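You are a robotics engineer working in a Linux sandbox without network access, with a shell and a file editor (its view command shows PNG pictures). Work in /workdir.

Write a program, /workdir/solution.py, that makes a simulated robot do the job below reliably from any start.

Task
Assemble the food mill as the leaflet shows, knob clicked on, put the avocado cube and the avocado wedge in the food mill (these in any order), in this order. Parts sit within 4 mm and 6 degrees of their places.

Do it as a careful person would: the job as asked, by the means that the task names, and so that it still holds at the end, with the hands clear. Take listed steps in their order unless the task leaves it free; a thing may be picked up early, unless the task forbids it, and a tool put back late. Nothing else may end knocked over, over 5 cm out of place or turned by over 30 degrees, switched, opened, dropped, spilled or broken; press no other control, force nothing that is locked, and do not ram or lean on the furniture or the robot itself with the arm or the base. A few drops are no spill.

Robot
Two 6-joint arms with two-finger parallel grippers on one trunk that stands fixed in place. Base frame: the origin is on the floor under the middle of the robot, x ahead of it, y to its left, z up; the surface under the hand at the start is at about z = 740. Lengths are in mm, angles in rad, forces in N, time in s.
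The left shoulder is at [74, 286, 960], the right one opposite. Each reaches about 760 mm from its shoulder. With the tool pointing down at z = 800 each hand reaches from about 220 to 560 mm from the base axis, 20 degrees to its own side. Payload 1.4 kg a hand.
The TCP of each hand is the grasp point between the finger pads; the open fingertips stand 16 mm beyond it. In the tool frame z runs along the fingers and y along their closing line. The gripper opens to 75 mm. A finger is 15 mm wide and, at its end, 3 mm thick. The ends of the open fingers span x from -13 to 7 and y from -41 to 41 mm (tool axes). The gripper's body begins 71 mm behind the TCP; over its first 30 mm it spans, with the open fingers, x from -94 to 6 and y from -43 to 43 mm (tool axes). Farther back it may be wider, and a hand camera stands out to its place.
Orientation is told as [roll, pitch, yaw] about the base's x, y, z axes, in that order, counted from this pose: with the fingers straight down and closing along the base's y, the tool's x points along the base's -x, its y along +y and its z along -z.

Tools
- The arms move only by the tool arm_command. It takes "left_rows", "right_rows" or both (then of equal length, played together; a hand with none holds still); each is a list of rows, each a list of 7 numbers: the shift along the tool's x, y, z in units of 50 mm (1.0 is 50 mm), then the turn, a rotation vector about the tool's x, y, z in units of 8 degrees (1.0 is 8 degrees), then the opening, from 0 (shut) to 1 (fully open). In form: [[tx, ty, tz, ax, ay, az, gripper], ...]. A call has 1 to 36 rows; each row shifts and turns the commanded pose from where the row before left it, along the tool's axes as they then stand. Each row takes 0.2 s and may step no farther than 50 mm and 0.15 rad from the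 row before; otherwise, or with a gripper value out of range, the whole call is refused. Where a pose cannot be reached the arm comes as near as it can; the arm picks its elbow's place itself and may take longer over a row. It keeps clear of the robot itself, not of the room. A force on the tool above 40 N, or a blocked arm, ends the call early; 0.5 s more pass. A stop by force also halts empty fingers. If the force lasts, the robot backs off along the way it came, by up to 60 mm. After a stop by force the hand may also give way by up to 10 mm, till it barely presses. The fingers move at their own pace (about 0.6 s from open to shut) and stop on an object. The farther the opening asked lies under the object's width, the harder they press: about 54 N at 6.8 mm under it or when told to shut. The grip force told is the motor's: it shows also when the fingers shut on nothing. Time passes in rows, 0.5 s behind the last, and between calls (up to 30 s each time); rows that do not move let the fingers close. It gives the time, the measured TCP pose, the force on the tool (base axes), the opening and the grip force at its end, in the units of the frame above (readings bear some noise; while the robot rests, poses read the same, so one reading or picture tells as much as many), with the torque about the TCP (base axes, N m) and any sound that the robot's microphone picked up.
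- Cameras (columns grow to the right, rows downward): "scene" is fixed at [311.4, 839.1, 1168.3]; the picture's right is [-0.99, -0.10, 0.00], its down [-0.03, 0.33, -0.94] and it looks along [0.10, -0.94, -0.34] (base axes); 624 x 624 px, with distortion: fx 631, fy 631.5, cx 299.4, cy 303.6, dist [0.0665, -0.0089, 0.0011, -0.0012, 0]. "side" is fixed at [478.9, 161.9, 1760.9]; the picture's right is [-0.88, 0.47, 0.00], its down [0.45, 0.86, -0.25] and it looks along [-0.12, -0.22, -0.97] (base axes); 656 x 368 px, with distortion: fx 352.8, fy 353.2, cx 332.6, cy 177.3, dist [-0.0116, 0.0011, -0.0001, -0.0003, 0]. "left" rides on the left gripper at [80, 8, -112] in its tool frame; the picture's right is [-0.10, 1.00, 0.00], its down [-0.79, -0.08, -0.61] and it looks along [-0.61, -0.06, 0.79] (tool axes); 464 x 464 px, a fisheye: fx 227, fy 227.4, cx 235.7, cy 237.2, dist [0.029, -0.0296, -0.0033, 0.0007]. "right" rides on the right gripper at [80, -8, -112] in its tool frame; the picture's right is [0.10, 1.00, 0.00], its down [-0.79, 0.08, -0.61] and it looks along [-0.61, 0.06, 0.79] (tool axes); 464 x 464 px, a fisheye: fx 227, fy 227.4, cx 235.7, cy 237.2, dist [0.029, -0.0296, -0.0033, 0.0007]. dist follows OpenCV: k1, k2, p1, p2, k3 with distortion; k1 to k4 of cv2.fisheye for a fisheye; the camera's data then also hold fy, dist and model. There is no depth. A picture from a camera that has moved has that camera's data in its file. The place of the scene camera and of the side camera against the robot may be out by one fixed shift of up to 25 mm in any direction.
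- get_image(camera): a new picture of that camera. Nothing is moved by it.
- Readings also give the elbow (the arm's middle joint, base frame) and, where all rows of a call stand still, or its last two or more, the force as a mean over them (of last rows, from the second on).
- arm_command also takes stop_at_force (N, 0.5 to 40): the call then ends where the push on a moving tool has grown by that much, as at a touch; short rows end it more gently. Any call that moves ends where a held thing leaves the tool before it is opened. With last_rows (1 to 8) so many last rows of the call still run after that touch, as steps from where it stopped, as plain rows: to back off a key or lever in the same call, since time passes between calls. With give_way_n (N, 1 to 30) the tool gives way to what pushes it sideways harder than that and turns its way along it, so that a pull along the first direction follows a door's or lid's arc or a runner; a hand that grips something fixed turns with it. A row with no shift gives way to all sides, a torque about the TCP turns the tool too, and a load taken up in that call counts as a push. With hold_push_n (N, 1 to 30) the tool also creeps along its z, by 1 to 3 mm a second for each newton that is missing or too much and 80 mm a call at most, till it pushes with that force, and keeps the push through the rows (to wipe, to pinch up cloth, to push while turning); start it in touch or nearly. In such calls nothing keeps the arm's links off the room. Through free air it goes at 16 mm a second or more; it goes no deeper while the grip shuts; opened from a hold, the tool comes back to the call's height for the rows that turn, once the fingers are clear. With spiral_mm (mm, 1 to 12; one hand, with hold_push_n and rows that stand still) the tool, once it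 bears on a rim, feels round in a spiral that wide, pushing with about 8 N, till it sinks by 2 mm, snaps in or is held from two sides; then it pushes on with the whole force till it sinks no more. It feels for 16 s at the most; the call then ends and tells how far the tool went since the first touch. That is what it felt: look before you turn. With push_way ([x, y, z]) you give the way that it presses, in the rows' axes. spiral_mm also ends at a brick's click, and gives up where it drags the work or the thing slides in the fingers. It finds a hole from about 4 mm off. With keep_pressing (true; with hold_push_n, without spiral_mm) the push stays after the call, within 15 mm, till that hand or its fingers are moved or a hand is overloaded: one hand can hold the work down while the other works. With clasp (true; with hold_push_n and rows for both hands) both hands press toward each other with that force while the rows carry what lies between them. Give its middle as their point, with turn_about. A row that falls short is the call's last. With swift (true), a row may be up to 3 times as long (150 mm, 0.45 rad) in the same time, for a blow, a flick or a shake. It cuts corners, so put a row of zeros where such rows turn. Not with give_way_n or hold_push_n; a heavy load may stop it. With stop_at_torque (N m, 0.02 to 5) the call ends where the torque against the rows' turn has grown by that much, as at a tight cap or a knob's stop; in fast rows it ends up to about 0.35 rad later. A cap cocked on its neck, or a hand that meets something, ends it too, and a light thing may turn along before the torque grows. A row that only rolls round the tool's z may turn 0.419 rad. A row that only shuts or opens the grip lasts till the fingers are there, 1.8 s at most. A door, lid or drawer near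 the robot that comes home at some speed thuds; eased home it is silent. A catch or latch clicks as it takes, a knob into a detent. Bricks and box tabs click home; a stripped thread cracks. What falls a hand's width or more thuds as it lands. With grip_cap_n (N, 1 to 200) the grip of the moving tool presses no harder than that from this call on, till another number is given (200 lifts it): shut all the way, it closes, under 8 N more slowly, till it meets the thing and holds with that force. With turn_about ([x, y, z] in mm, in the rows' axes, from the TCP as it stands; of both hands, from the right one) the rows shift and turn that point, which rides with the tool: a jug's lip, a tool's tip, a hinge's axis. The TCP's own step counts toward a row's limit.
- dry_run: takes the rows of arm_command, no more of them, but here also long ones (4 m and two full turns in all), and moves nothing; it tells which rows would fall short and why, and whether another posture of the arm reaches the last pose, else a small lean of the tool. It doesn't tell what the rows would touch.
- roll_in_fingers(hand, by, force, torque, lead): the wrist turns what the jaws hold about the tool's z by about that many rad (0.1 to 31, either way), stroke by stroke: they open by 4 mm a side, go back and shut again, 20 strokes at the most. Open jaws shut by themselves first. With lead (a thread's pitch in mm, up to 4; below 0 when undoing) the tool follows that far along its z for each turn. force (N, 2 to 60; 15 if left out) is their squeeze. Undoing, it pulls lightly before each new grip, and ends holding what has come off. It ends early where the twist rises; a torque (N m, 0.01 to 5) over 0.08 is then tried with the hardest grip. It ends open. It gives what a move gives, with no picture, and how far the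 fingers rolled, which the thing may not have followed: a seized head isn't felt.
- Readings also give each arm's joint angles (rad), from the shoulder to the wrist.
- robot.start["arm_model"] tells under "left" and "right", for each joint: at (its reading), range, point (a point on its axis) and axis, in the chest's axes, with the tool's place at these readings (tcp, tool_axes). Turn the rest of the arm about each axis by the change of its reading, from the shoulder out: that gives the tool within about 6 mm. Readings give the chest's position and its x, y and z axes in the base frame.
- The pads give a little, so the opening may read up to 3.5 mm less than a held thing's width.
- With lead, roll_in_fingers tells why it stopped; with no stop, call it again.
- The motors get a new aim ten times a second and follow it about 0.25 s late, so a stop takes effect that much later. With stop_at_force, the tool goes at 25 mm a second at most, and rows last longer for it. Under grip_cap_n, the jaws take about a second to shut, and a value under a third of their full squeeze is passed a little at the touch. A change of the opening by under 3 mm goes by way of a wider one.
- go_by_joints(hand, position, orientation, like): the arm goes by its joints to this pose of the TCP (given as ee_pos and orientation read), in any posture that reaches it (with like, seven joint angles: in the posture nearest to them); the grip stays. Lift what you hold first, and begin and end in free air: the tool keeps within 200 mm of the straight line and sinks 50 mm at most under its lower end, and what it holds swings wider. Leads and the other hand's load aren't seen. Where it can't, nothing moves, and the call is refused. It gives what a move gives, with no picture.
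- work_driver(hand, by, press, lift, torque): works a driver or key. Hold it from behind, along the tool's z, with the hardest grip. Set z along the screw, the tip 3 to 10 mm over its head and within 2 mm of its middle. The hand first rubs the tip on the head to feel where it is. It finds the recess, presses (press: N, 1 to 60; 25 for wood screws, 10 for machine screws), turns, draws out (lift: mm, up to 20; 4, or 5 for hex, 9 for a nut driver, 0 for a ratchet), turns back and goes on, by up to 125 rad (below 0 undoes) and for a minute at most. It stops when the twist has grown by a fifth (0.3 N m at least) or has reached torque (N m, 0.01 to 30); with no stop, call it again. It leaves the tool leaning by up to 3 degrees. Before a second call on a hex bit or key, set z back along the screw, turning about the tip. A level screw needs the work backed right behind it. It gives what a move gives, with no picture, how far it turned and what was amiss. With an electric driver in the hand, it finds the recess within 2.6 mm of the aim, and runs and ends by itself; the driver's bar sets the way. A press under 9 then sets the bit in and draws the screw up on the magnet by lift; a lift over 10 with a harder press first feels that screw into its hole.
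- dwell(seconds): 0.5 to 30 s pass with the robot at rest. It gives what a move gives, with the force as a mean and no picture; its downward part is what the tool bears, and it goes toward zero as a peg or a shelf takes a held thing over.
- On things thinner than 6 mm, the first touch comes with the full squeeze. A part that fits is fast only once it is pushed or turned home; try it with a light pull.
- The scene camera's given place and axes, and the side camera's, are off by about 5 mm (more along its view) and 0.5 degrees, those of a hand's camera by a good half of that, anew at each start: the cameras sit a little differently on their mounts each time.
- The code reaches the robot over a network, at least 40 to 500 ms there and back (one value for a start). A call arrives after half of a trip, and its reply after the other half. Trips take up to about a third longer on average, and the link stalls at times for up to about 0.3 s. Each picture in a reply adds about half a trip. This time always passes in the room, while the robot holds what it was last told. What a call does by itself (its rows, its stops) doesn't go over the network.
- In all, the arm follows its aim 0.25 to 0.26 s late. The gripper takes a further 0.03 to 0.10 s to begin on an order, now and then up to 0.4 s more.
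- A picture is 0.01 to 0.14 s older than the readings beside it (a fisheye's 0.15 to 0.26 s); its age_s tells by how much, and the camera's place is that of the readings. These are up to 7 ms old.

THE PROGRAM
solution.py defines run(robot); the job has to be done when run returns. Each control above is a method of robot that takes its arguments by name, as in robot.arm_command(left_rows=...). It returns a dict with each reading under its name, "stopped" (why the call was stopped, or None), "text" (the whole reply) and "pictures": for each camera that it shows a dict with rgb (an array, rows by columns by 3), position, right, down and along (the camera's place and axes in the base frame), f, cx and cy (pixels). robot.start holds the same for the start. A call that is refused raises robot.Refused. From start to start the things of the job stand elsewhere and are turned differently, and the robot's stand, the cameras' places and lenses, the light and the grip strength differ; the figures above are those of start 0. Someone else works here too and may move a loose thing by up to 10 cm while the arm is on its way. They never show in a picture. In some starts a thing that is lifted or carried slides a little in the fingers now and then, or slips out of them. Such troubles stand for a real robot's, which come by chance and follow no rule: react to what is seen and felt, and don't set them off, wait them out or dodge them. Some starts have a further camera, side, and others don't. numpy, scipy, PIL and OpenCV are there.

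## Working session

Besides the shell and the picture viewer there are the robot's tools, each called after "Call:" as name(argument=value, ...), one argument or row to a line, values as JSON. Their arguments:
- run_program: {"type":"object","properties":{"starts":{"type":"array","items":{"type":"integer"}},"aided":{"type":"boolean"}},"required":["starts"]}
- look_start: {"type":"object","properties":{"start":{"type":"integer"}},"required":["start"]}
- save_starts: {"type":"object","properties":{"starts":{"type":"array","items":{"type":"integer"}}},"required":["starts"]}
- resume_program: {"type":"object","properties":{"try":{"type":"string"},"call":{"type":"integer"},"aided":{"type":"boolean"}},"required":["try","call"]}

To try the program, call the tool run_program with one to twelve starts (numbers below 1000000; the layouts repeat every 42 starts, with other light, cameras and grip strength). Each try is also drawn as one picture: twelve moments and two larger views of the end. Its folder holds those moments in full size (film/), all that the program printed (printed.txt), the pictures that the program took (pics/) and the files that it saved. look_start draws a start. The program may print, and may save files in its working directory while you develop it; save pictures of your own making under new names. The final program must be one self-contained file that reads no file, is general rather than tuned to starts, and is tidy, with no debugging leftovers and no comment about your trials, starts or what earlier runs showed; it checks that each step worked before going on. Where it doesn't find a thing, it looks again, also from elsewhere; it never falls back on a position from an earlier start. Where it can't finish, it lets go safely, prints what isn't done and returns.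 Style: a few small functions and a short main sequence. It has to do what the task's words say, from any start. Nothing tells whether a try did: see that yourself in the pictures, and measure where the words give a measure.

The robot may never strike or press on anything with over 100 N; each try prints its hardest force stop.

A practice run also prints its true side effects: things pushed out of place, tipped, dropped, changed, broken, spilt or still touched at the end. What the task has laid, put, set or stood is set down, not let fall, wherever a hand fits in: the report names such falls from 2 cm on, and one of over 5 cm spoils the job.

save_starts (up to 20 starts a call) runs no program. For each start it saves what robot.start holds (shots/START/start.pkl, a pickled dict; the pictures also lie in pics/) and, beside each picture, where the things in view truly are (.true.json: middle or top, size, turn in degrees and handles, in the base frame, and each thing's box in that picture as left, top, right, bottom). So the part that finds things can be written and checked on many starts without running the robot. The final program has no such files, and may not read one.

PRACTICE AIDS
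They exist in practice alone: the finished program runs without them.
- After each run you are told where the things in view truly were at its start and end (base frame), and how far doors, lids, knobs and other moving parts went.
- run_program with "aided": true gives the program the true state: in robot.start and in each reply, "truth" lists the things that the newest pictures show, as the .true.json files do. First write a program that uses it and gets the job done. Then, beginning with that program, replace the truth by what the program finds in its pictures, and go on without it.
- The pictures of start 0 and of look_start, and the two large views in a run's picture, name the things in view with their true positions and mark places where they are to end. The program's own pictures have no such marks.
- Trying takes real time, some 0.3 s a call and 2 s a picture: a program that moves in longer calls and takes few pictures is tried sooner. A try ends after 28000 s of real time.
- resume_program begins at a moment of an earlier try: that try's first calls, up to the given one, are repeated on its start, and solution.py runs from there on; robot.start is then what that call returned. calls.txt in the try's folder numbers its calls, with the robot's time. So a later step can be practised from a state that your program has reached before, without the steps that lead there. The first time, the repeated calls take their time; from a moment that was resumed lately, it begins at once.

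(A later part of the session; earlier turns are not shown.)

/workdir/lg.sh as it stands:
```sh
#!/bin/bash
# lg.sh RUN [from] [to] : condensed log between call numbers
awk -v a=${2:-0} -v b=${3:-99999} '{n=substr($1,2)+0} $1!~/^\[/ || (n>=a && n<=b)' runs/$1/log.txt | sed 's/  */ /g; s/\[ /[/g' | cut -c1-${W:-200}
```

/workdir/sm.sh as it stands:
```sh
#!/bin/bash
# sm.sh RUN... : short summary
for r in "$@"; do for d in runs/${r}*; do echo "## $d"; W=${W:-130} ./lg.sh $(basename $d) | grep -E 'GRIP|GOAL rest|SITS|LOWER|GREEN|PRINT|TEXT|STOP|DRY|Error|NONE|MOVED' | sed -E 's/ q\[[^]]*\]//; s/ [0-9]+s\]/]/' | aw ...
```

```bash
cd /workdir && ./sm.sh 029
```

```text
## runs/029_start11

[44] GRIP hopper left h-77 p25 0.4 [79] LOWER -2.1 [84] SITS True [0. 0. -2.8] 
[88] GRIP disc right h3 p20 0.1 [121] LOWER -0.2 [126] SITS True [1.1 0.3 -0.2] 
[130] GRIP paddle right h-14 p24 0.1 [170] LOWER -1.1 [175] SITS True [0.1 1.1 -1.3] 
[179] GRIP spring right h0 p-25 1.9 [213] LOWER -0.8 [218] SITS True [0.1 2.5 -0.2] 
[222] GRIP knob right h-17 p35 0.2 [254] LOWER 8.0 [255] TEXT heard: snap 
[263] GRIP avocado wedge right h4 p-10 2.7 [300] LOWER -2.9 [301] MOVED avocado wedge [25. 40. -31.] [307] GREEN True [430.7 -20.3 799. ] T[426. -31. 799.] y-83 t12 
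[309] GRIP avocado cube right h-7 p0 0.8 [346] LOWER -3.3 [353] GREEN True [410. -51.3 799. ] T[404. -61. 805.] y-90 t11 
[355] PRINT The mill is assembled and both pieces of avocado are in it. 
## runs/029_start23

[44] GRIP hopper left h-70 p25 0.1 [79] LOWER -1.1 [84] SITS True [0. 0. -1.7] 
[88] GRIP disc right h10 p35 0.3 [121] LOWER 0.6 [126] SITS True [-0.2 -0.7 0.3] 
[130] GRIP paddle left h-18 p38 17.9 [143] GOAL rest [492.6 78.4 747.1] h-60 p38 25.0 
[155] GRIP paddle left h-57 p15 4.1 [195] LOWER -0.1 [200] SITS True [-0.3 -0.2 -1.9] 
[204] GRIP spring right h43 p50 17.9 [217] GOAL rest [508.3 42.2 747.2] h-10 p40 11.0 
[229] GRIP spring left h80 p-10 2.6 [272] LOWER 0.6 [277] SITS True [0.2 0.9 -0.2] 
[281] GRIP knob right h17 p40 0.5 [312] TEXT heard: snap [314] LOWER -0.1 
[322] GRIP avocado wedge right h13 p20 1.9 [359] LOWER -2.0 [360] MOVED avocado wedge [5. 14. -24.] [366] GREEN True [364.8 -75.1 801.9] T[368. -56. 803.] y-58 t9 
[368] GRIP avocado cube right h2 p10 1.3 [405] LOWER -1.9 [412] GREEN True [366.8 -104.3 801.9] T[367. -84. 810.] y-61 t22 
[414] PRINT The mill is assembled and both pieces of avocado are in it. 
## runs/029_start25

[44] GRIP hopper left h90 p20 0.6 [61] DRY right hand would fall short: row 16, 17, 18, 19, 20, 21, 22, 23, 24 (row 16: the arm would meet the other arm; short [62] DRY right hand would fall short: row 17, 18, 19, 20, 21, 22, 23, 24, 25, 26 (row 17: the arm would meet the other arm; s [63] DRY right hand would fall short: row 18, 19, 20, 21, 22, 23, 24, 25, 26 (row 18: the arm would meet the other arm; short [64] DRY right hand would fall short: row 16, 17, 18, 19, 20, 21, 22, 23, 24, 25, 26, 27, 28, 29, 30, 31 (row 16: the arm wou [82] LOWER 1.7 [87] SITS False [0. 0. 2.] 
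[89] PRINT Trouble: the hopper is not in its place. [133] find basin 0.14 NONE T[435. 90. 776.] y26 t0 
[133] GRIP hopper left h-90 p25 0.3 [168] LOWER 0.1 [173] SITS True [0. 0. -0.2] 
[177] GRIP disc left h-11 p15 0.1 [210] LOWER 0.7 [215] SITS True [1. -0.1 -1. ] 
[219] GRIP paddle right h90 p-6 4.2 [259] LOWER -1.5 [264] SITS True [-0.3 0.9 -0.9] 
[268] GRIP spring left h-92 p15 0.5 [302] LOWER -1.5 [307] SITS True [1.5 1.4 -1.4] 
[311] GRIP knob right h-21 p35 0.2 [342] TEXT heard: snap [344] LOWER 0.5 
[352] GRIP avocado wedge left h-57 p-0 2.3 [389] LOWER -2.8 [390] MOVED avocado wedge [7. -8. -23.] [396] GREEN True [419.8 73.5 801.4] T[413. 72. 805.] y66 t10 
[398] GRIP avocado cube left h6 p-10 2.7 
[401] PRINT Trouble: the avocado cube is not where it was. 
[445] GRIP avocado cube left h7 p-20 2.8 [482] LOWER -3.4 [483] MOVED avocado wedge [2. -8. 1.] [489] GREEN True [415.7 100.6 800.6] T[408. 110. 798.] y55 t90 
[491] PRINT The mill is assembled and both pieces of avocado are in it. 
## runs/029_start27

[44] GRIP hopper left h-83 p35 1.2 [79] LOWER -0.9 [84] SITS True [0. 0. -1.8] 
[88] GRIP disc right h6 p40 0.4 [121] LOWER 0.8 [126] SITS True [1. 1. -0.8] 
[130] GRIP paddle right h88 p-6 3.7 [179] LOWER 0.5 [184] SITS True [0.4 1.3 -1.3] 
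[188] GRIP spring right h38 p40 0.7 [222] LOWER -0.6 [227] SITS True [-0.1 -1.6 -0.7] 
[231] GRIP knob right h84 p-30 8.8 [244] GOAL rest [370.4 -241.9 756. ] h60 p40 7.6 
[256] GRIP knob right h60 p-20 0.5 [289] LOWER 1.6 [290] TEXT heard: snap 
[298] GRIP avocado wedge right h-22 p10 2.5 [335] LOWER -1.8 [336] MOVED avocado wedge [14. 16. -23.] IndexError: index -2147483648 is out of bounds for axis 0 with size 446 
[340] PRINT )) & (trunk_gap(tools) > 15) IndexError: index -2147483648 is out of bounds for axis 0 with size 446 
## runs/029_start29

[44] GRIP hopper left h58 p10 0.2 [79] LOWER -0.5 [84] SITS True [0. 0. -0.5] 
[88] GRIP disc right h17 p20 0.1 [121] LOWER 0.4 [126] SITS True [-0.7 -0.6 1.3] 
[130] GRIP paddle right h-8 p23 0.5 [170] LOWER -1.5 [175] SITS True [-0.7 -0. -2.7] 
[179] GRIP spring left h-90 p25 0.8 [222] LOWER -3.1 [227] SITS True [0.2 1.7 -3.2] 
[231] GRIP knob left h-80 p15 0.0 [262] TEXT heard: snap [264] LOWER -0.3 
[272] GRIP avocado wedge right h2 p-10 2.0 [309] LOWER -1.0 [316] GREEN True [374.1 37.6 802.5] T[365. 50. 812.] y-45 t13 
[318] GRIP avocado cube right h-11 p-10 0.4 [355] LOWER -1.6 [362] GREEN True [342. 68.1 802.5] T[332. 78. 801.] y-44 t7 
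[364] PRINT The mill is assembled and both pieces of avocado are in it. 
## runs/029_start6

[44] GRIP hopper left h86 p5 0.2 [79] LOWER 0.4 [84] SITS True [0. 0. 0.3] 
[88] GRIP disc right h29 p30 0.2 [103] STOPPED stopped in row 12 (right hand): the held thing left the tool; the commanded pose is now the measured one [103] TEXT stopped in row 12 (right hand): the held thing left the tool; the commanded pose is now the measured one 
[103] PRINT Trouble: the right arm stopped: stopped in row 12 (right hand): the held thing left the tool; the commanded pose  
[147] GRIP disc left h-36 p25 0.2 [180] LOWER 1.0 [185] SITS True [0.6 0.9 0. ] 
[189] GRIP paddle left h-10 p13 0.5 [229] LOWER -1.4 [234] SITS True [0.1 0.1 -2.1] 
[238] GRIP spring right h-30 p30 0.6 [272] LOWER -2.5 [277] SITS True [-1.5 -1.3 -2.5] 
[281] GRIP knob left h-0 p-20 1.0 [312] TEXT heard: snap [314] LOWER 0.2 
[322] GRIP avocado wedge left h-73 p-20 3.6 [359] LOWER -2.7 [366] GREEN True [346.2 116.6 801.1] T[342. 119. 807.] y-5 t13 
[368] GRIP avocado cube left h-56 p-20 5.2 [405] LOWER -1.8 [412] GREEN True [367.2 120.7 801.1] T[380. 131. 798.] y-98 t16 
[414] PRINT The mill is assembled and both pieces of avocado are in it. 
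```

```bash
cd /workdir && wc -l src/*.py && cat build.py && cat src/a_base.py src/h_arm.py
```

```text
  209 src/a_base.py
  141 src/b_edges.py
   54 src/c_hand.py
  147 src/d_map.py
   68 src/e_things.py
  156 src/f_search.py
   54 src/g_room.py
  174 src/h_arm.py
  187 src/i_plan.py
  167 src/j_look.py
  223 src/k_steps.py
 1580 total
import glob,sys
s='\n\n'.join(open(f).read().rstrip()+'\n' for f in sorted(glob.glob('/workdir/src/*.py')))
for f in sys.argv[1:]: s+='\n\n'+open(f).read()
open('/workdir/solution.py','w').write(s);print(len(s.splitlines()),'lines')
import contextlib

import cv2
import numpy as np
from scipy import ndimage
from scipy.optimize import least_squares
from scipy.spatial import cKDTree
from scipy.spatial.transform import Rotation

TABLE = 740.0
UP = np.array([0.0, 0.0, 1.0])


class Trouble(Exception):
    """A step that did not work out."""


# ---------------------------------------------------------------- poses (4 x 4 matrices, mm)

def pose(at=(0, 0, 0), turn=np.eye(3)):
    at = np.asarray(at, float)
    out = np.zeros(np.broadcast_shapes(at.shape[:-1], turn.shape[:-2]) + (4, 4))
    out[..., :3, :3], out[..., :3, 3], out[..., 3, 3] = turn, at, 1
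    return out


def spin(axis, angle):
    """Turn about the axis 'x', 'y' or 'z'."""
    i, j = {'x': (1, 2), 'y': (2, 0), 'z': (0, 1)}[axis]
    out = np.tile(np.eye(4), np.shape(angle) + (1, 1))
    out[..., i, i] = out[..., j, j] = np.cos(angle)
    out[..., j, i], out[..., i, j] = np.sin(angle), -np.sin(angle)
    return out


def nudge(six):
    """Pose from a shift in mm and a rotation vector in degrees."""
    six = np.asarray(six, float)
    turn = Rotation.from_rotvec(six[..., 3:].reshape(-1, 3), degrees=True).as_matrix()
    return pose(six[..., :3], turn.reshape(six.shape[:-1] + (3, 3)))


def six(frame):
    """Shift in mm and rotation vector in degrees of a pose."""
    turn = Rotation.from_matrix(frame[..., :3, :3].reshape(-1, 3, 3)).as_rotvec(degrees=True)
    return np.concatenate([frame[..., :3, 3], turn.reshape(frame.shape[:-2] + (3,))], -1)


def about(point, frame):
    """The same move, made about another point."""
    return pose(point) @ frame @ pose(-np.asarray(point))


def lifted(frame, height):
    return pose(np.multiply.outer(height, UP)) @ frame


def apply(frame, points):
    return points @ np.swapaxes(frame[..., :3, :3], -1, -2) + frame[..., None, :3, 3]


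def unit(vector):
    return vector / (norm(vector, axis=-1, keepdims=True) + 1e-12)


def wrap(angle):
    return (angle + np.pi) % (2 * np.pi) - np.pi


def azimuth(vector):
    return np.arctan2(vector[..., 1], vector[..., 0])


def pointing(at, heading, pitch=0.0):
    """Tool pose: fingers down, then tipped by pitch toward heading; the camera trails behind."""
    return pose(at) @ spin('z', heading) @ spin('y', np.pi - np.asarray(pitch))


def grid(*axes):
    return np.stack(np.meshgrid(*axes, indexing='ij'), -1).reshape(-1, len(axes))


def rising(value, low, high):
    return np.clip((value - low) / (high - low), 0, 1)


inv, norm = np.linalg.inv, np.linalg.norm

# ---------------------------------------------------------------- arm kinematics

UPPER_ARM, FOREARM, FOREARM_BEND, WRIST = 264.0, 252.24, 0.2402, 74.0
HAND = np.array([44.0, 0.0, 166.3])


def links(side, q):
    """Frames at shoulder, elbow, forearm's end, wrist and TCP. side is 1 (right) or -1 (left)."""
    q = np.moveaxis(q, -1, 0)
    shoulder = pose([60, -300 * side, 960]) @ spin('z', side * q[0]) @ pose([20, 0, 0])
    elbow = shoulder @ spin('y', q[1]) @ pose(UPPER_ARM * UP)
    end = elbow @ spin('y', q[2] - FOREARM_BEND) @ pose(FOREARM * UP)
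    wrist = end @ spin('y', q[3] + FOREARM_BEND) @ pose(WRIST * UP)
    tcp = wrist @ spin('x', side * (q[4] - np.pi / 2)) @ spin('z', side * q[5]) @ pose(HAND)
    return shoulder, elbow, end, wrist, tcp


def forward(side, q):
    return links(side, q)[-1]


def inverse(side, tcp):
    """Joint angles for a TCP pose, elbow up; nan where it is out of reach."""
    wrist = tcp[..., :3, 3] - tcp[..., :3, :3] @ HAND - [60, -300 * side, 960]
    swing = azimuth(wrist)
    local = spin('z', -swing) @ tcp
    slope = np.arctan2(local[..., 0, 2], local[..., 2, 2]) % (2 * np.pi)
    lean = -np.arcsin(np.clip(local[..., 1, 2], -1, 1))
    roll = np.arctan2(local[..., 1, 0], local[..., 1, 1])
    out = np.hypot(wrist[..., 0], wrist[..., 1]) - 20 - WRIST * np.sin(slope)
    up = wrist[..., 2] - WRIST * np.cos(slope)
    cosine = (out ** 2 + up ** 2 - UPPER_ARM ** 2 - FOREARM ** 2) / (2 * UPPER_ARM * FOREARM)
    bend = np.arccos(np.where(np.abs(cosine) < 1, cosine, np.nan))
    lift = np.arctan2(out, up) - np.arctan2(FOREARM * np.sin(bend), UPPER_ARM + FOREARM * cosine)
    elbow = bend + FOREARM_BEND
    return np.stack([side * swing, lift, elbow, slope - lift - elbow, side * lean + np.pi / 2, side * roll], -1)


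# ---------------------------------------------------------------- pictures

def picture_frame(picture):
    axes = np.array([picture['right'], picture['down'], picture['along']]).T
    return pose(picture['position'], Rotation.from_matrix(axes).as_matrix())


class View:
    """A hand camera's picture with the joint readings q, their error, and the camera's pose, sure within play (mm)."""

    def __init__(self, picture, arm, play=0.0):
        self.arm, self.width, self.rgb, self.play = arm, arm.width, picture['rgb'], play
        self.q = inverse(arm.side, picture_frame(picture) @ inv(arm.stated))
        self.correct(arm.offset)
        self.focal = np.array([picture['f'], picture['fy']])
        self.centre = np.array([picture['cx'], picture['cy']])
        self.lens = np.r_[np.asarray(picture['dist'])[::-1], 1.0]
        self.clear = np.ones(self.rgb.shape[:2], np.uint8)

    def camera(self, error):
        return forward(self.arm.side, self.q + error) @ self.arm.mount

    def correct(self, error):
        self.error, self.frame = error, self.camera(error)
        self.eye, self.tool = self.frame[:3, 3], self.frame @ inv(self.arm.mount)

    def project(self, points):
        local = (points - self.eye) @ self.frame[:3, :3]
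        side = np.hypot(local[..., 0], local[..., 1]) + 1e-9
        angle = np.minimum(np.arctan2(side, local[..., 2]), 1.3)
        return local[..., :2] * (angle * np.polyval(self.lens, angle ** 2) / side)[..., None] * self.focal + self.centre

    def lab(self, pixels):
        rgb = sample(self.rgb, pixels).astype(np.float32) / 255
        return cv2.cvtColor(rgb.reshape(1, -1, 3), cv2.COLOR_RGB2Lab).reshape(rgb.shape)

    def rays(self, pixels):
        """Directions of these pixels in the camera's axes."""
        flat = (pixels - self.centre) / self.focal
        angle = radius = norm(flat, axis=-1, keepdims=True)
        for _ in range(8):
            angle = np.minimum(radius / np.polyval(self.lens, angle ** 2), 1.3)
        return np.concatenate([unit(flat) * np.sin(angle), np.cos(angle)], -1)


def sample(image, pixels, blend=cv2.INTER_LINEAR):
    """Values of a picture at any array of pixel places; 0 outside."""
    flat = pixels.reshape(-1, 2).astype(np.float32)
    table = np.pad(flat, ((0, 512 - len(flat) % 512), (0, 0))).reshape(-1, 512, 2)
    values = cv2.remap(image, table, None, blend)
    return values.reshape(table.size // 2, -1)[:len(flat)].reshape(pixels.shape[:-1] + image.shape[2:])


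def tones(view):
    """Redness, yellowness and lightness of each pixel, as logarithms."""
    red, green, blue = np.log(cv2.GaussianBlur(view.rgb.astype(np.float32), (0, 0), 0.6) + 6).transpose(2, 0, 1)
    return np.dstack([red - green, green - blue, (red + green + blue) / 3])


def wood_tone(views):
    """The counter's tones in one camera's pictures; all colours are judged against them."""
    seen = np.vstack([tones(view)[::4, ::4].reshape(-1, 3) for view in views])
    return np.median(seen[(np.abs(seen - [0.27, 0.4, 5.2]) < [0.13, 0.2, 0.5]).all(1)], 0)


WOOD, RED, GREEN, YELLOW, BLUE, GREY, BLACK, EDGE = range(8)


def colours(view):
    """How surely each pixel has each colour, or lies on an edge."""
    tone = (tones(view) - view.arm.wood).astype(np.float32)
    red, yellow, light = tone.transpose(2, 0, 1)
    red = np.where(view.rgb[..., 0] > 251, np.maximum(red, 0), red)
    black = rising(light, -0.55, -0.85) * rising(red, 0.25, 0.1)
    grey = rising(red + yellow, -0.1, -0.3) * rising(red + yellow, -1.0, -0.8)
    slope = norm(np.dstack([cv2.Sobel(tone, -1, 1, 0), cv2.Sobel(tone, -1, 0, 1)]), axis=2)
    return np.dstack([
        rising(np.abs(red), 0.2, 0.12) * rising(yellow, -0.2, -0.1) * rising(yellow, 0.32, 0.2) * rising(light, -0.7, -0.5),
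        rising(red, 0.3, 0.5) * rising(yellow, 0.05, -0.1) * rising(yellow, -0.6, -0.5),
        rising(red, -0.08, -0.16) * rising(yellow - red, 0.2, 0.32) * rising(yellow, -0.08, 0.04),
        rising(yellow, 0.15, 0.3) * rising(np.abs(red + 0.05), 0.25, 0.18) * rising(light, -0.8, -0.6),
        rising(red + yellow, -0.85, -1.05),
        grey * (1 - black), np.maximum(black, grey), rising(slope, 0.08, 0.5)])
# ---------------------------------------------------------------- the arms

EASY = np.array([[-1.2, -0.9, 1.1, -0.9, 1.1, -0.9], [1.8, 1.4, 2.5, 1.1, 2.04, 0.9]])
HARD = np.array([[-2.0, -1.4, 0.5, -1.4, 0.3, -1.95], [2.6, 1.9, 2.9, 1.38, 2.84, 1.95]])
STIFFNESS = np.array([80e3, 80e3, 80e3, 10e3, 10e3, 10e3])  # N mm / rad
CAMERA = np.array([80.0, 0.0, -112.0])
HAND_BALLS = np.array([[x, side * y, z, radius] for side in (1, -1) for x, y, z, radius in [  # as the robot guards itself
    (-2, 32, 3, 12), (-3, 51, -57, 12), (-20, 29, -45, 33), (-77, 44, -65, 18), (85, 8, -119, 11), (-60, 0, -162, 18)]])
ARM_RADII = np.r_[[45] * 6, 65, 65, HAND_BALLS[:, 3] + 12]


def slide(start, end, shares):
    """Poses on the straight way between two poses."""
    return start @ nudge(np.outer(shares, six(inv(start) @ end)))


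def gap(a, b):
    """How far two poses are apart: mm and degrees."""
    way = six(inv(a) @ b)
    return norm(way[..., :3], axis=-1), norm(way[..., 3:], axis=-1)


def trunk_gap(tools):
    """How far a hand stays from the trunk's platform and from the shoulders that stand on it."""
    x, y, z = np.moveaxis(apply(tools, HAND_BALLS[:, :3]), -1, 0)
    platform = np.hypot(np.maximum(x - 164, 0), np.maximum(z - 860, 0))
    return np.min(np.minimum(platform, np.hypot(x - 27, np.abs(y) - 300) - 96) - HAND_BALLS[:, 3], -1)


def arm_balls(side, tools):
    """The middles of the balls that fill the forearm, the wrist and the hand."""
    elbow, end = (frame[:, :3, 3] for frame in links(side, inverse(side, tools))[1:3])
    return np.hstack([np.linspace(elbow, end, 6, axis=1), apply(tools, np.vstack([-HAND, 66 * UP - HAND, HAND_BALLS[:, :3]]))])


def arm_gap(side, tools, others):
    """How far an arm at each of its poses stays from the other arm at any of that one's."""
    apart = norm(arm_balls(side, tools)[:, :, None, None] - arm_balls(-side, others), axis=-1)
    return (apart - ARM_RADII[:, None, None] - ARM_RADII).min((1, 2, 3))


class Arm:
    """Its true joint angles are the readings q plus offset; aim is the pose that it was last told.
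    load is the thing in its fingers, and hold that thing's pose in the tool's frame;
    refused are the poses that the robot would not take it to."""

    def __init__(self, robot, name):
        self.robot, self.name, self.side = robot, name, 1 if name == 'right' else -1
        self.offset = self.usual_offset = np.zeros(6)
        self.opening, self.load, self.hold, self.other, self.heard, self.refused = 75.0, None, None, None, '', []
        self.read(robot.start)
        self.aim = forward(self.side, self.q)
        self.mount = self.stated = inv(self.aim) @ picture_frame(robot.start['pictures'][name])

    def read(self, reply):
        turn = Rotation.from_euler('xyz', reply[self.name + '_orientation']).as_matrix()
        self.q = inverse(self.side, pose(reply[self.name + '_ee_pos'], turn) @ spin('y', np.pi))
        self.width, self.reply = reply[self.name + '_width'], reply
        self.heard += str(reply.get('heard', ''))
        self.correct(self.offset)

    def correct(self, offset):
        self.offset, self.tool = offset, forward(self.side, self.q + offset)
        if self.load:
            self.load.frame = self.tool @ self.hold

    def strain(self, tools):
        """A cost that grows toward the joints' limits and the robot's own body; inf beyond them."""
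        q = inverse(self.side, tools)
        near = (20 - trunk_gap(forward(self.side, q - self.offset))[..., None]) / 18
        over = np.concatenate([((q[..., None, :] - EASY) / (HARD - EASY)).max(-2), near], -1)
        for refused in self.refused:
            over[norm((tools - refused) * [100, 100, 100, 1], axis=(-2, -1)) < 35] = 1
        return np.where((over < 1).all(-1), 2 * np.sum(np.maximum(over, 0) ** 2, -1) + 0.4 * (q[..., 1] - 0.4) ** 2, np.inf)

    def rows(self, aims):
        steps = six(inv(np.array([self.aim, *aims[:-1]])) @ aims) / [50, 50, 50, 8, 8, 8]
        return {self.name + '_rows': [[*step, self.opening / 75] for step in steps.tolist()]}

    def can_follow(self, aims):
        return 'short' not in self.robot.dry_run(**self.rows(aims[::-(len(aims) // 36 + 1)][::-1]))['text']

    def send(self, aims, **how):
        for first in range(0, len(aims), 36):
            self.read(self.robot.arm_command(**self.rows(aims[first:first + 36]), **how))
            self.aim = aims[first:first + 36][-1]
            if self.reply['stopped'] or 'out of reach' in self.reply['text']:
                self.aim = forward(self.side, self.q)
                raise Trouble(f"the {self.name} arm stopped: {self.reply['stopped'] or 'out of reach'}")

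    def shift(self, target):
        """Straight to a pose, allowing for the sag that the arm has now; gives how far above it the hand stays."""
        end = target @ inv(self.tool) @ self.aim
        count = int(max(np.divide(gap(self.aim, end), [8, 4]))) + 1
        self.send(slide(self.aim, end, np.minimum(np.arange(1, count + 3) / count, 1)))
        return self.tool[2, 3] - target[2, 3]

    def push(self, forces):
        """Bear harder on what the hand touches, by each of these forces in turn."""
        tips = forward(self.side, self.q + np.vstack([np.zeros(6), 1e-4 * np.eye(6)]))[:, :3, 3]
        torques = np.asarray(forces) @ (1e4 * (tips[1:] - tips[0])).T
        self.send(forward(self.side, inverse(self.side, self.aim) + torques / STIFFNESS))

    def set_fingers(self, opening, force=200):
        self.opening = opening
        self.send(np.array([self.aim] * 6), grip_cap_n=force)

    def swing(self, path, step):
        """The aims along a path of true joint angles."""
        if np.isnan(path).any():
            raise Trouble(f'the {self.name} arm does not reach that far')
        path = np.vstack([np.linspace(a, b, 8, endpoint=False) for a, b in zip(path, path[1:])] + [path[-1]])
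        tools = forward(self.side, path)
        run = np.r_[0, np.cumsum(np.max(np.divide(gap(tools[:-1], tools[1:]), [[step], [6.5]]), 0))]
        marks = np.linspace(0, run[-1], int(run[-1]) + 2)
        return forward(self.side, np.stack([np.interp(marks, run, column) for column in path.T], -1) - self.offset)

    def route(self, target):
        """The aims that lead straight up, over everything in an arch, and straight down to a pose."""
        self.correct(self.usual_offset)
        body, ceiling = hand_skin(max(self.width, self.opening))[::2], Relief(obstacles(self.load), [26])
        body = np.vstack([body, apply(self.hold, self.load.skin[::len(self.load.skin) // 300 + 1])]) if self.load else body
        room = 22 + (self.load.size / 4 if self.load else 0)  # a load sags

        def free(tools):
            lowest = (tools[..., 2, :3] @ body.T).min(-1) + tools[..., 2, 3]
            return (ceiling.headroom(tools, body)[..., 0] > room) & (lowest > TABLE + (45 if self.load else 120)) & (trunk_gap(tools) > 15)

        ends = []
        for end in (self.tool, target):
            column = lifted(end, np.arange(0, 200, 5.0))
            last = (free(column[:-1]) | np.isnan(inverse(self.side, column[1:])).any(1) | (np.arange(39) == 38)
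                    | (np.isinf(self.strain(column[1:])) & np.isfinite(self.strain(column[:-1])))).argmax()
            ends.append(inverse(self.side, column[np.r_[0, :last + 1]]))
        line, raises = np.linspace(ends[0][-1], ends[1][-1], 30), np.outer(np.arange(0, 0.7, 0.025), [0, -1, 0, 0, 0, 0])
        need = free(forward(self.side, line[:, None] + raises)).argmax(1)
        need = np.minimum(np.maximum.accumulate(need), np.maximum.accumulate(need[::-1])[::-1])
        arch = line + raises[1] * ndimage.uniform_filter1d(ndimage.maximum_filter1d(need, 5).astype(float), 5)[:, None]
        legs = [(np.vstack([ends[0], arch[:1]]), 15), (arch, 25 if self.load else 35), (np.vstack([arch[-1:], ends[1][::-1]]), 15)]
        aims = np.vstack([self.swing(*leg)[1:] for leg in legs])
        return np.vstack([slide(self.aim, aims[0], [0.33, 0.67]), aims, aims[[-1, -1]]])

    def travel(self, target):
        self.send(self.route(target))

    def approach(self, target, height):
        """Travel to a height over a pose, unless the robot would not go all the way down to it."""
        aims = self.route(lifted(target, height))
        if self.can_follow(np.vstack([aims, self.swing(inverse(self.side, lifted(target, [height, height / 2, 0])), 15)])):
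            self.send(aims)
            return True
        self.refused.append(target)
        return False

    def park(self):
        self.travel(pointing([290, -400 * self.side, 1000], -0.3 * self.side, 0.25))
        if not self.load:
            self.set_fingers(75)

    def restart(self):
        """Park after anything may have happened, and tell the arm its pose anew."""
        self.read(self.robot.dwell(seconds=1))
        self.load = self.load if self.width > 3 else None
        self.park()
        turn = Rotation.from_matrix((self.aim @ spin('y', np.pi))[:3, :3]).as_euler('xyz')
        self.read(self.robot.go_by_joints(hand=self.name, position=self.aim[:3, 3].tolist(), orientation=turn.tolist(),
                                          like=self.reply[self.name + '_joint angles']))

    def look(self, play=0.0):
        view = View(self.robot.get_image(camera=self.name)['pictures'][self.name], self, play)
        mask_hands(view, (view.tool, self.width))
        self.q = view.q
        self.correct(self.offset)
        return view
```

```bash
cd /workdir && cat src/i_plan.py src/g_room.py
```

```text
# ---------------------------------------------------------------- choosing grips and poses

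def grips(spots, pads, headings=(0,), pitches=np.r_[-40:70:5, 70:150:10]):
    """Tool poses in a thing's frame that bring one of the pads (tool frame) to one of its spots."""
    heading, pitch, i, j = grid(headings, pitches, range(len(spots)), range(len(pads))).T
    return pointing(np.array(spots)[i], np.radians(heading), np.radians(pitch)) @ pose(-np.array(pads)[j])


def end_grips(thing, pads):
    """Tool poses that take a round thing by its two ends."""
    return pose(thing.middle) @ spin('x', np.pi / 2) @ grips([(0, 0, 0)], pads, [0], [50, 70, 90, 110, 130])


def chunk_grips(spots, headings, cost):
    """Groups of grips on a piece of avocado; they cost more the farther they are turned from these headings."""
    return [(cost + skew ** 2 / 300, grips(spots, [PAD], np.unique(np.add.outer(headings, [-skew, skew])), range(-40, 65, 10)))
            for skew in (0, 15, 30)]


class Step:
    """A thing's groups of grips, each with a cost; the opening before, and the widths and force of, a good grip; how far the
    fingers must rise to clear it; what it sits on in the mill and how high; and from what height over its seat on it must be
    within a tolerance of its way in. doubt is the cost of each grip for each arm; it grows as grips are tried."""

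    def __init__(self, thing, groups, opening, widths, force, clear, base=None, seat=0, entry=RIM, tolerance=3):
        self.thing, self.opening, self.widths, self.force, self.clear = thing, opening, widths, force, clear
        self.base, self.seat, self.entry, self.tolerance, self.done = base, seat, entry, tolerance, False
        self.poses = np.vstack([poses for _, poses in groups])
        self.doubt = np.tile(np.concatenate([np.full(len(poses), cost, float) for cost, poses in groups]), (2, 1))


CORNER, TIP, PAD, DEEP = (2, 0, 14), (0, 0, 12), (-1, 0, 9), (-4, 0, 4)
SPARE = 12  # by so much the fingers open to let go
AROUND = range(0, 360, 10)
STEPS = [
    Step(HOPPER, [(0, grips([(102, 0, 61)], [DEEP], [0, 180]))], 37, (17, 26), 200, 22, BASIN, 37.5, 12, 3),
    Step(DISC, [(0, grips([(0, 0, 96)], [DEEP])), (0, grips([(0, 0, 72)], [PAD], pitches=range(50, 150, 10)))],
         21, (4, 10), 200, 25, HOPPER, SEAT + 1, 15, 2),
    Step(PADDLE, [(0, grips([(0, 0, 44), (0, 0, 54)], [DEEP], AROUND)), (4, grips([(48.6, 0, 84)], [TIP], AROUND))],
         32, (14, 22), 200, 55, DISC, 5, POST_TOP - 5, 1.2),
    Step(SPRING, [(0, grips([(0, 0, 16.5)], [TIP])), (1, grips([(0, 0, 15)], [CORNER])), (2, end_grips(SPRING, [TIP, CORNER]))],
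         30, (12.4, 22), 20, 18, DISC, 5 + TUBE_TOP, POST_TOP - 5 - TUBE_TOP, 1.5),
    Step(KNOB, [(0, grips([(0, 0, 12)], [PAD, TIP])), (1, grips([(0, 0, 7)], [PAD, TIP], pitches=range(100, 270, 5))),
                (1, end_grips(KNOB, [PAD, TIP, CORNER]))], 37, (15, 26), 200, 18, DISC, 94, POST_TOP - 94, 1.4),
    Step(WEDGE, chunk_grips([(0, -6, 16), (0, 6, 16)], [90, 270], 0) + chunk_grips([(0, 0, 14)], [0, 180], 1)[:2], 60, (12, 50), 12, 22),
    Step(CUBE, chunk_grips([(0, 0, 16)], [0, 90, 180, 270], 0), 46, (12, 38), 12, 22)]


def hold_costs(arms, step, poses, frames, rise):
    """For each pose of a thing, each arm and each grip: how awkward it is to hold it there and to go straight up by rise."""
    tools, hand = frames[:, None] @ poses, hand_skin(step.opening)
    _, firsts, tilts = np.unique(np.round(frames[:, 2, :3], 3) + 0, axis=0, return_index=True, return_inverse=True)
    own = np.array([Relief(apply(frames[i], step.thing.skin), (2, 4.5)).crowding(tools[i], hand) for i in firsts])
    own = np.minimum(own, 15) if any(arm.load for arm in arms) and len(poses) <= len(step.thing.twins) else own
    own = own[tilts.ravel()] + 4 * tools[..., 2, 1] ** 2 + 0.5 * tools[..., 2, 2] + 0.5
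    cost, alive = np.full(own.shape + (len(arms),), np.inf), np.isfinite(own)
    cost[alive] = np.stack([np.maximum(arm.strain(tools[alive]), arm.strain(lifted(tools[alive], rise))) for arm in arms], -1)
    alive = np.isfinite(cost).any(-1)
    cost[alive] += (own[alive] + Relief(obstacles(step.thing)).crowding(tools[alive], hand))[:, None]
    return cost.swapaxes(1, 2)


def seat(step, yaw):
    """A part's pose in the mill: upright, under its way in."""
    return pose(apply(step.base.frame, (step.seat + step.entry) * UP[None])[0] - step.entry * UP) @ spin('z', yaw)


def hooked(goal, tilt=15, back=6):
    """The hopper's pose with its handle raised by tilt, so that only its far side dips into the basin, and drawn back."""
    return goal @ about([-72, 0, 36], nudge([back, 0, 0, 0, -tilt, 0]))


def seat_goals(arms, step, poses):
    """A part's poses in the mill, and the cost of holding it there for each pose, arm and grip."""
    goals = seat(step, np.radians(np.arange(0, 360, 10)))
    costs = hold_costs(arms, step, poses, goals, step.entry + 40)
    if step.thing is HOPPER:  # its handle must not overhang what is still to be fetched
        waiting = cKDTree(skins(later.thing for later in STEPS[1:])[:, :2])
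        costs += hold_costs(arms, step, poses, hooked(goals), 25) / 2 + 5 * rising(waiting.query(apply(goals, np.array([[135, 0, 0]]))[:, :, :2])[0], 130, 20)[..., None]
    return goals, costs


def avocado_goals(arms, step, poses):
    """The same for a piece of avocado that is as low in the hopper as it and the hand can go. One grip stands for all."""
    world, grip, rng = Relief(obstacles(step.thing), [1.5, 4.5]), poses[len(poses) // 100], np.random.default_rng(0)
    low, high = np.array([[-np.pi, 20, -np.pi, -0.5, -0.4], [np.pi, 42, np.pi, 1.0, 0.4]])
    goals, costs = np.tile(np.eye(4), (2, 1, 1)), np.full((2, 2, len(poses)), np.inf)
    for side, arm in enumerate(arms):
        hand, draws = hand_skin(SPARE + (arm.width if arm.load else 24)), rng.uniform(low, high, (6000, 5))
        for spread in (0.06, 0.04, 0.02, 0.01, 0):
            around, out, heading, pitch, lean = draws.T
            spots = DISC.frame[:3, 3] + out[:, None] * spin('z', around)[:, :3, 0]
            tools = pointing(spots, heading, pitch) @ spin('x', lean) @ pose(-np.array(PAD))
            cost, height = np.maximum(arm.strain(lifted(tools, 30)), arm.strain(lifted(tools, 140))), np.zeros(len(tools))
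            near = tools[cost < 4]
            height[cost < 4] = np.maximum(1 - world.headroom(near @ inv(grip), step.thing.skin[::3])[:, 0], 2 - world.headroom(near, hand)[:, 1])
            cost = np.where(cost < 4, cost + (height - 30) / 5, np.inf)
            draws = (draws[np.argsort(cost)[:20], None] + rng.normal(0, spread * (high - low), (20, 30, 5))).reshape(-1, 5)
        best = cost.argmin()
        goals[side], costs[side, side] = lifted(tools[best], height[best]) @ inv(grip), cost[best] if height[best] < 62 else np.inf
    return goals, costs


def resting_poses(thing):
    """Poses in which a thing can be let go on the way, at the roomiest spot of each stretch of the counter, and how it settles."""
    spots = grid(np.arange(270, 530, 15), np.arange(-260, 260, 13), [TABLE]).reshape(-1, 5, 8, 3).swapaxes(0, 1).reshape(5, -1, 3)
    room = np.minimum(cKDTree(obstacles(thing)[::3, :2]).query(spots[..., :2])[0], cKDTree(CLUTTER.brink).query(spots)[0] - 30)
    spots = spots[range(5), room.argmax(1)][room.max(1) > min(thing.size + 8, room.max() - 1)]
    *tilts, roll = np.radians(thing.rests).T
    turns = (ROUND[::2, None, None] @ spin('y', np.transpose(tilts)) @ spin('z', roll)[:, None]).reshape(-1, 2, 4, 4)
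    points = apply(turns, thing.skin[::3])
    under = np.concatenate([points.mean(-2)[..., :2], points[..., 2:].min(-2)], -1)
    return (pose(spots[:, None, None] - under) @ turns).reshape(-1, 2, 4, 4)


def detour(arms, step, poses, start, goal_costs):
    """Cost, arm, grip and resting poses of the best move after which a thing can be gripped anew."""
    firsts, seconds = np.argsort(start.min(0))[:120], np.isfinite(goal_costs).any((0, 1))
    rests = resting_poses(step.thing)
    costs = start[:, firsts] + hold_costs(arms, step, poses[firsts], rests[:, 0], 60) + gap(rests[:, 0], rests[:, 1])[1][:, None, None] / 10
    best = np.argsort(costs.min((1, 2)))[:300]
    rests, costs = rests[best], costs[best]
    twins = rests[:, 1, None] @ step.thing.twins[::18 if step.thing.rests is END_OR_SIDE else 2]
    onward = hold_costs(arms, step, step.poses[seconds], twins.reshape(-1, 4, 4), 60) + (goal_costs.min(0) + step.doubt)[:, seconds]
    costs += onward.reshape(len(rests), 1, -1).min(-1, keepdims=True, initial=30) + (5 if step.base else 12)
    rest, side, grip = np.unravel_index(costs.argmin(), costs.shape)
    return costs.min(), side, firsts[grip], rests[rest]


def plan(arms, step, poses, start):
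    """For these grips and their cost at the start: the best arm and grip, and the thing's pose in the mill or its resting poses."""
    find_goals = seat_goals if step.base else avocado_goals
    goals, costs = find_goals(arms, step, poses)
    goal, side, grip = np.unravel_index((start + costs).argmin(), costs.shape)
    options = [((start + costs).min(), side, grip, goals[[goal]])]
    if options[0][0] > 7:
        options.append(detour(arms, step, poses, start, costs if poses is step.poses else find_goals(arms, step, step.poses)[1]))
    cost, *choice = min(options, key=lambda option: option[0])
    if np.isinf(cost):
        raise Trouble(f'no grip brings the {step.thing.name} to its place')
    plan.cost = cost
    return choice


def choose_grip(arms, step):
    frames = step.thing.frame @ step.thing.twins
    start = hold_costs(arms, step, step.poses, frames, 60) + step.doubt
    side, grip, _ = plan(arms, step, step.poses, start.min(0))
    step.thing.frame = frames[start[:, side, grip].argmin()]
    return arms[side], step.poses[grip]


def choose_goal(arms, arm, step):
    holds = arm.hold @ step.thing.twins
    start = np.array([[0 if each is arm else np.inf] * len(holds) for each in arms])
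    _, twin, goals = plan(arms, step, inv(holds), start)
    arm.hold = holds[twin]
    return goals


def viewpoints(arm, spot, tools):
    """Poses from which an arm sees a spot over the mill from the side, while the other hand is at these poses:
    the best, and then ones that leave more and more room between the arms."""
    draws = np.random.default_rng(0).uniform([-np.pi, 0.3, 180, -1.7, -0.05, -0.7], [np.pi, 0.9, 320, 1.7, 0.5, 0.7], (30000, 6))
    bearing, slope, distance, roll, up, across = draws.T
    views = (pointing(spot, bearing, np.pi / 2 - slope) @ pose(-np.outer(distance, UP)) @ spin('z', roll)
             @ spin('x', across) @ spin('y', -up) @ pose(-CAMERA))
    crosswise = np.abs(np.sin(bearing - azimuth(spot - apply(tools[0], CAMERA[None])[0])))
    sights = np.vstack([apply(BASIN.frame, ring(78, 95, 12)), spot + ring(15, 0, 6), spot + ring(15, 25, 6)])
    hidden = 1 - sample(arm.sight.clear, arm.sight.project(apply(arm.sight.tool @ inv(views), sights))).mean(1)
    cost = arm.strain(views) + distance / 50 + 6 * (1 - crosswise) + 4 * np.abs(slope - 0.5) + 20 * hidden
    order = np.argsort(cost)[:min(2500, np.isfinite(cost).sum())]
    views, cost, hand = views[order], cost[order], hand_skin(arm.opening)[::5]
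    room = arm_gap(arm.side, views, tools)
    cost += 20 * rising(room, 35, -5) + 30 * rising(Relief(obstacles(), [20]).headroom(views, hand)[:, 0], 40, 10)
    needed = 0
    for i in np.argsort(cost)[:np.sum(cost < 22)]:
        if room[i] > needed:
            needed = room[i] + 3
            yield views[i]


def overhead(arm, spot):
    """The easiest pose from which an arm looks down on a spot."""
    heading, pitch, height = grid(np.radians(np.arange(0, 360, 15)), [-0.3, -0.1, 0.1], [1080, 1110]).T
    tools = pointing(spot * [1, 1, 0] + np.outer(height, UP), heading, pitch) @ pose(-CAMERA)
    return tools[arm.strain(tools).argmin()]
# ---------------------------------------------------------------- what stands in the way

def clutter(volume, known):
    """Points on top of whatever else hides the counter, on the leaflets, and over the neighbours' low things."""
    places, pictures = counter_grid(3), []
    for view in volume.views:
        colour, free = colours(view), depth_picture(view, places[volume.counter]) < 1e4
        free &= cv2.erode(depth_picture(view, known), np.ones((11, 11))) == 1e4
        pictures.append(weighted(1 - colour[..., WOOD] * (1 - colour[..., YELLOW]), view.clear * free))
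    solid = np.mean([blend(volume.views, pictures, counter_grid(3, z))[..., 0] for z in TABLE + np.arange(0, 80, 10)], 0) > 0.45
    places[ndimage.binary_dilation(ndimage.binary_opening(solid & volume.counter, np.ones((5, 5))), iterations=2), 2] = TABLE + 86
    places[volume.behind > 0, 2] = TABLE + 1.4 * volume.behind[volume.behind > 0]
    places[:, ~ndimage.binary_dilation(volume.counter.any(0), iterations=12), 2] = TABLE + 25
    places = places[places[..., 2] > TABLE]
    return places[cKDTree(known[:, :2]).query(places[:, :2], distance_upper_bound=5)[0] > 5]


class Relief:
    """The height of a cloud of points seen from above, widened by each of some margins."""
    CELL = 1.5

    def __init__(self, points, margins=(2, 4.5, 7.5, 12)):
        self.low = points[:, :2].min(0) - 30
        cells = ((points[:, :2] - self.low) / self.CELL).astype(int)
        top = np.full(cells.max(0) + 20, TABLE, np.float32)
        np.maximum.at(top, tuple(cells.T), points[:, 2].astype(np.float32))
        discs = [cv2.getStructuringElement(cv2.MORPH_ELLIPSE, (2 * round(margin / self.CELL) + 1,) * 2) for margin in margins]
        self.layers = np.dstack([cv2.dilate(top, disc) for disc in discs])

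    def headroom(self, frames, body):
        """How far a body stays above the relief at each of these poses, for each margin."""
        flat, out = frames.reshape(-1, 4, 4).astype(np.float32), [np.zeros((0, self.layers.shape[2]))]
        for first in range(0, len(flat), 200):
            points = apply(flat[first:first + 200], body.astype(np.float32))
            i, j = (np.clip((points[..., n] - self.low[n]) / self.CELL, 0, self.layers.shape[n] - 1).astype(np.int32) for n in (0, 1))
            out.append((points[..., 2:] - self.layers[i, j]).min(1))
        return np.vstack(out).reshape(frames.shape[:-2] + self.layers.shape[2:])

    def crowding(self, frames, body):
        """A cost that grows as the body comes near the relief; inf where it touches."""
        room = self.headroom(frames, body)
        return np.where(room[..., 0] > 0.8, rising(room, 2.5, 0) @ [3, 3, 1, 0.4][:room.shape[-1]], np.inf)


def skins(things):
    return np.vstack([np.zeros((0, 3))] + [apply(thing.frame, thing.skin) for thing in things if thing.frame is not None])


def obstacles(*but):
    return skins(thing for thing in THINGS + [CLUTTER] if thing not in but)


CLUTTER = Shape([(np.zeros((1, 3)), None, None)])
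CLUTTER.frame = np.eye(4)
```

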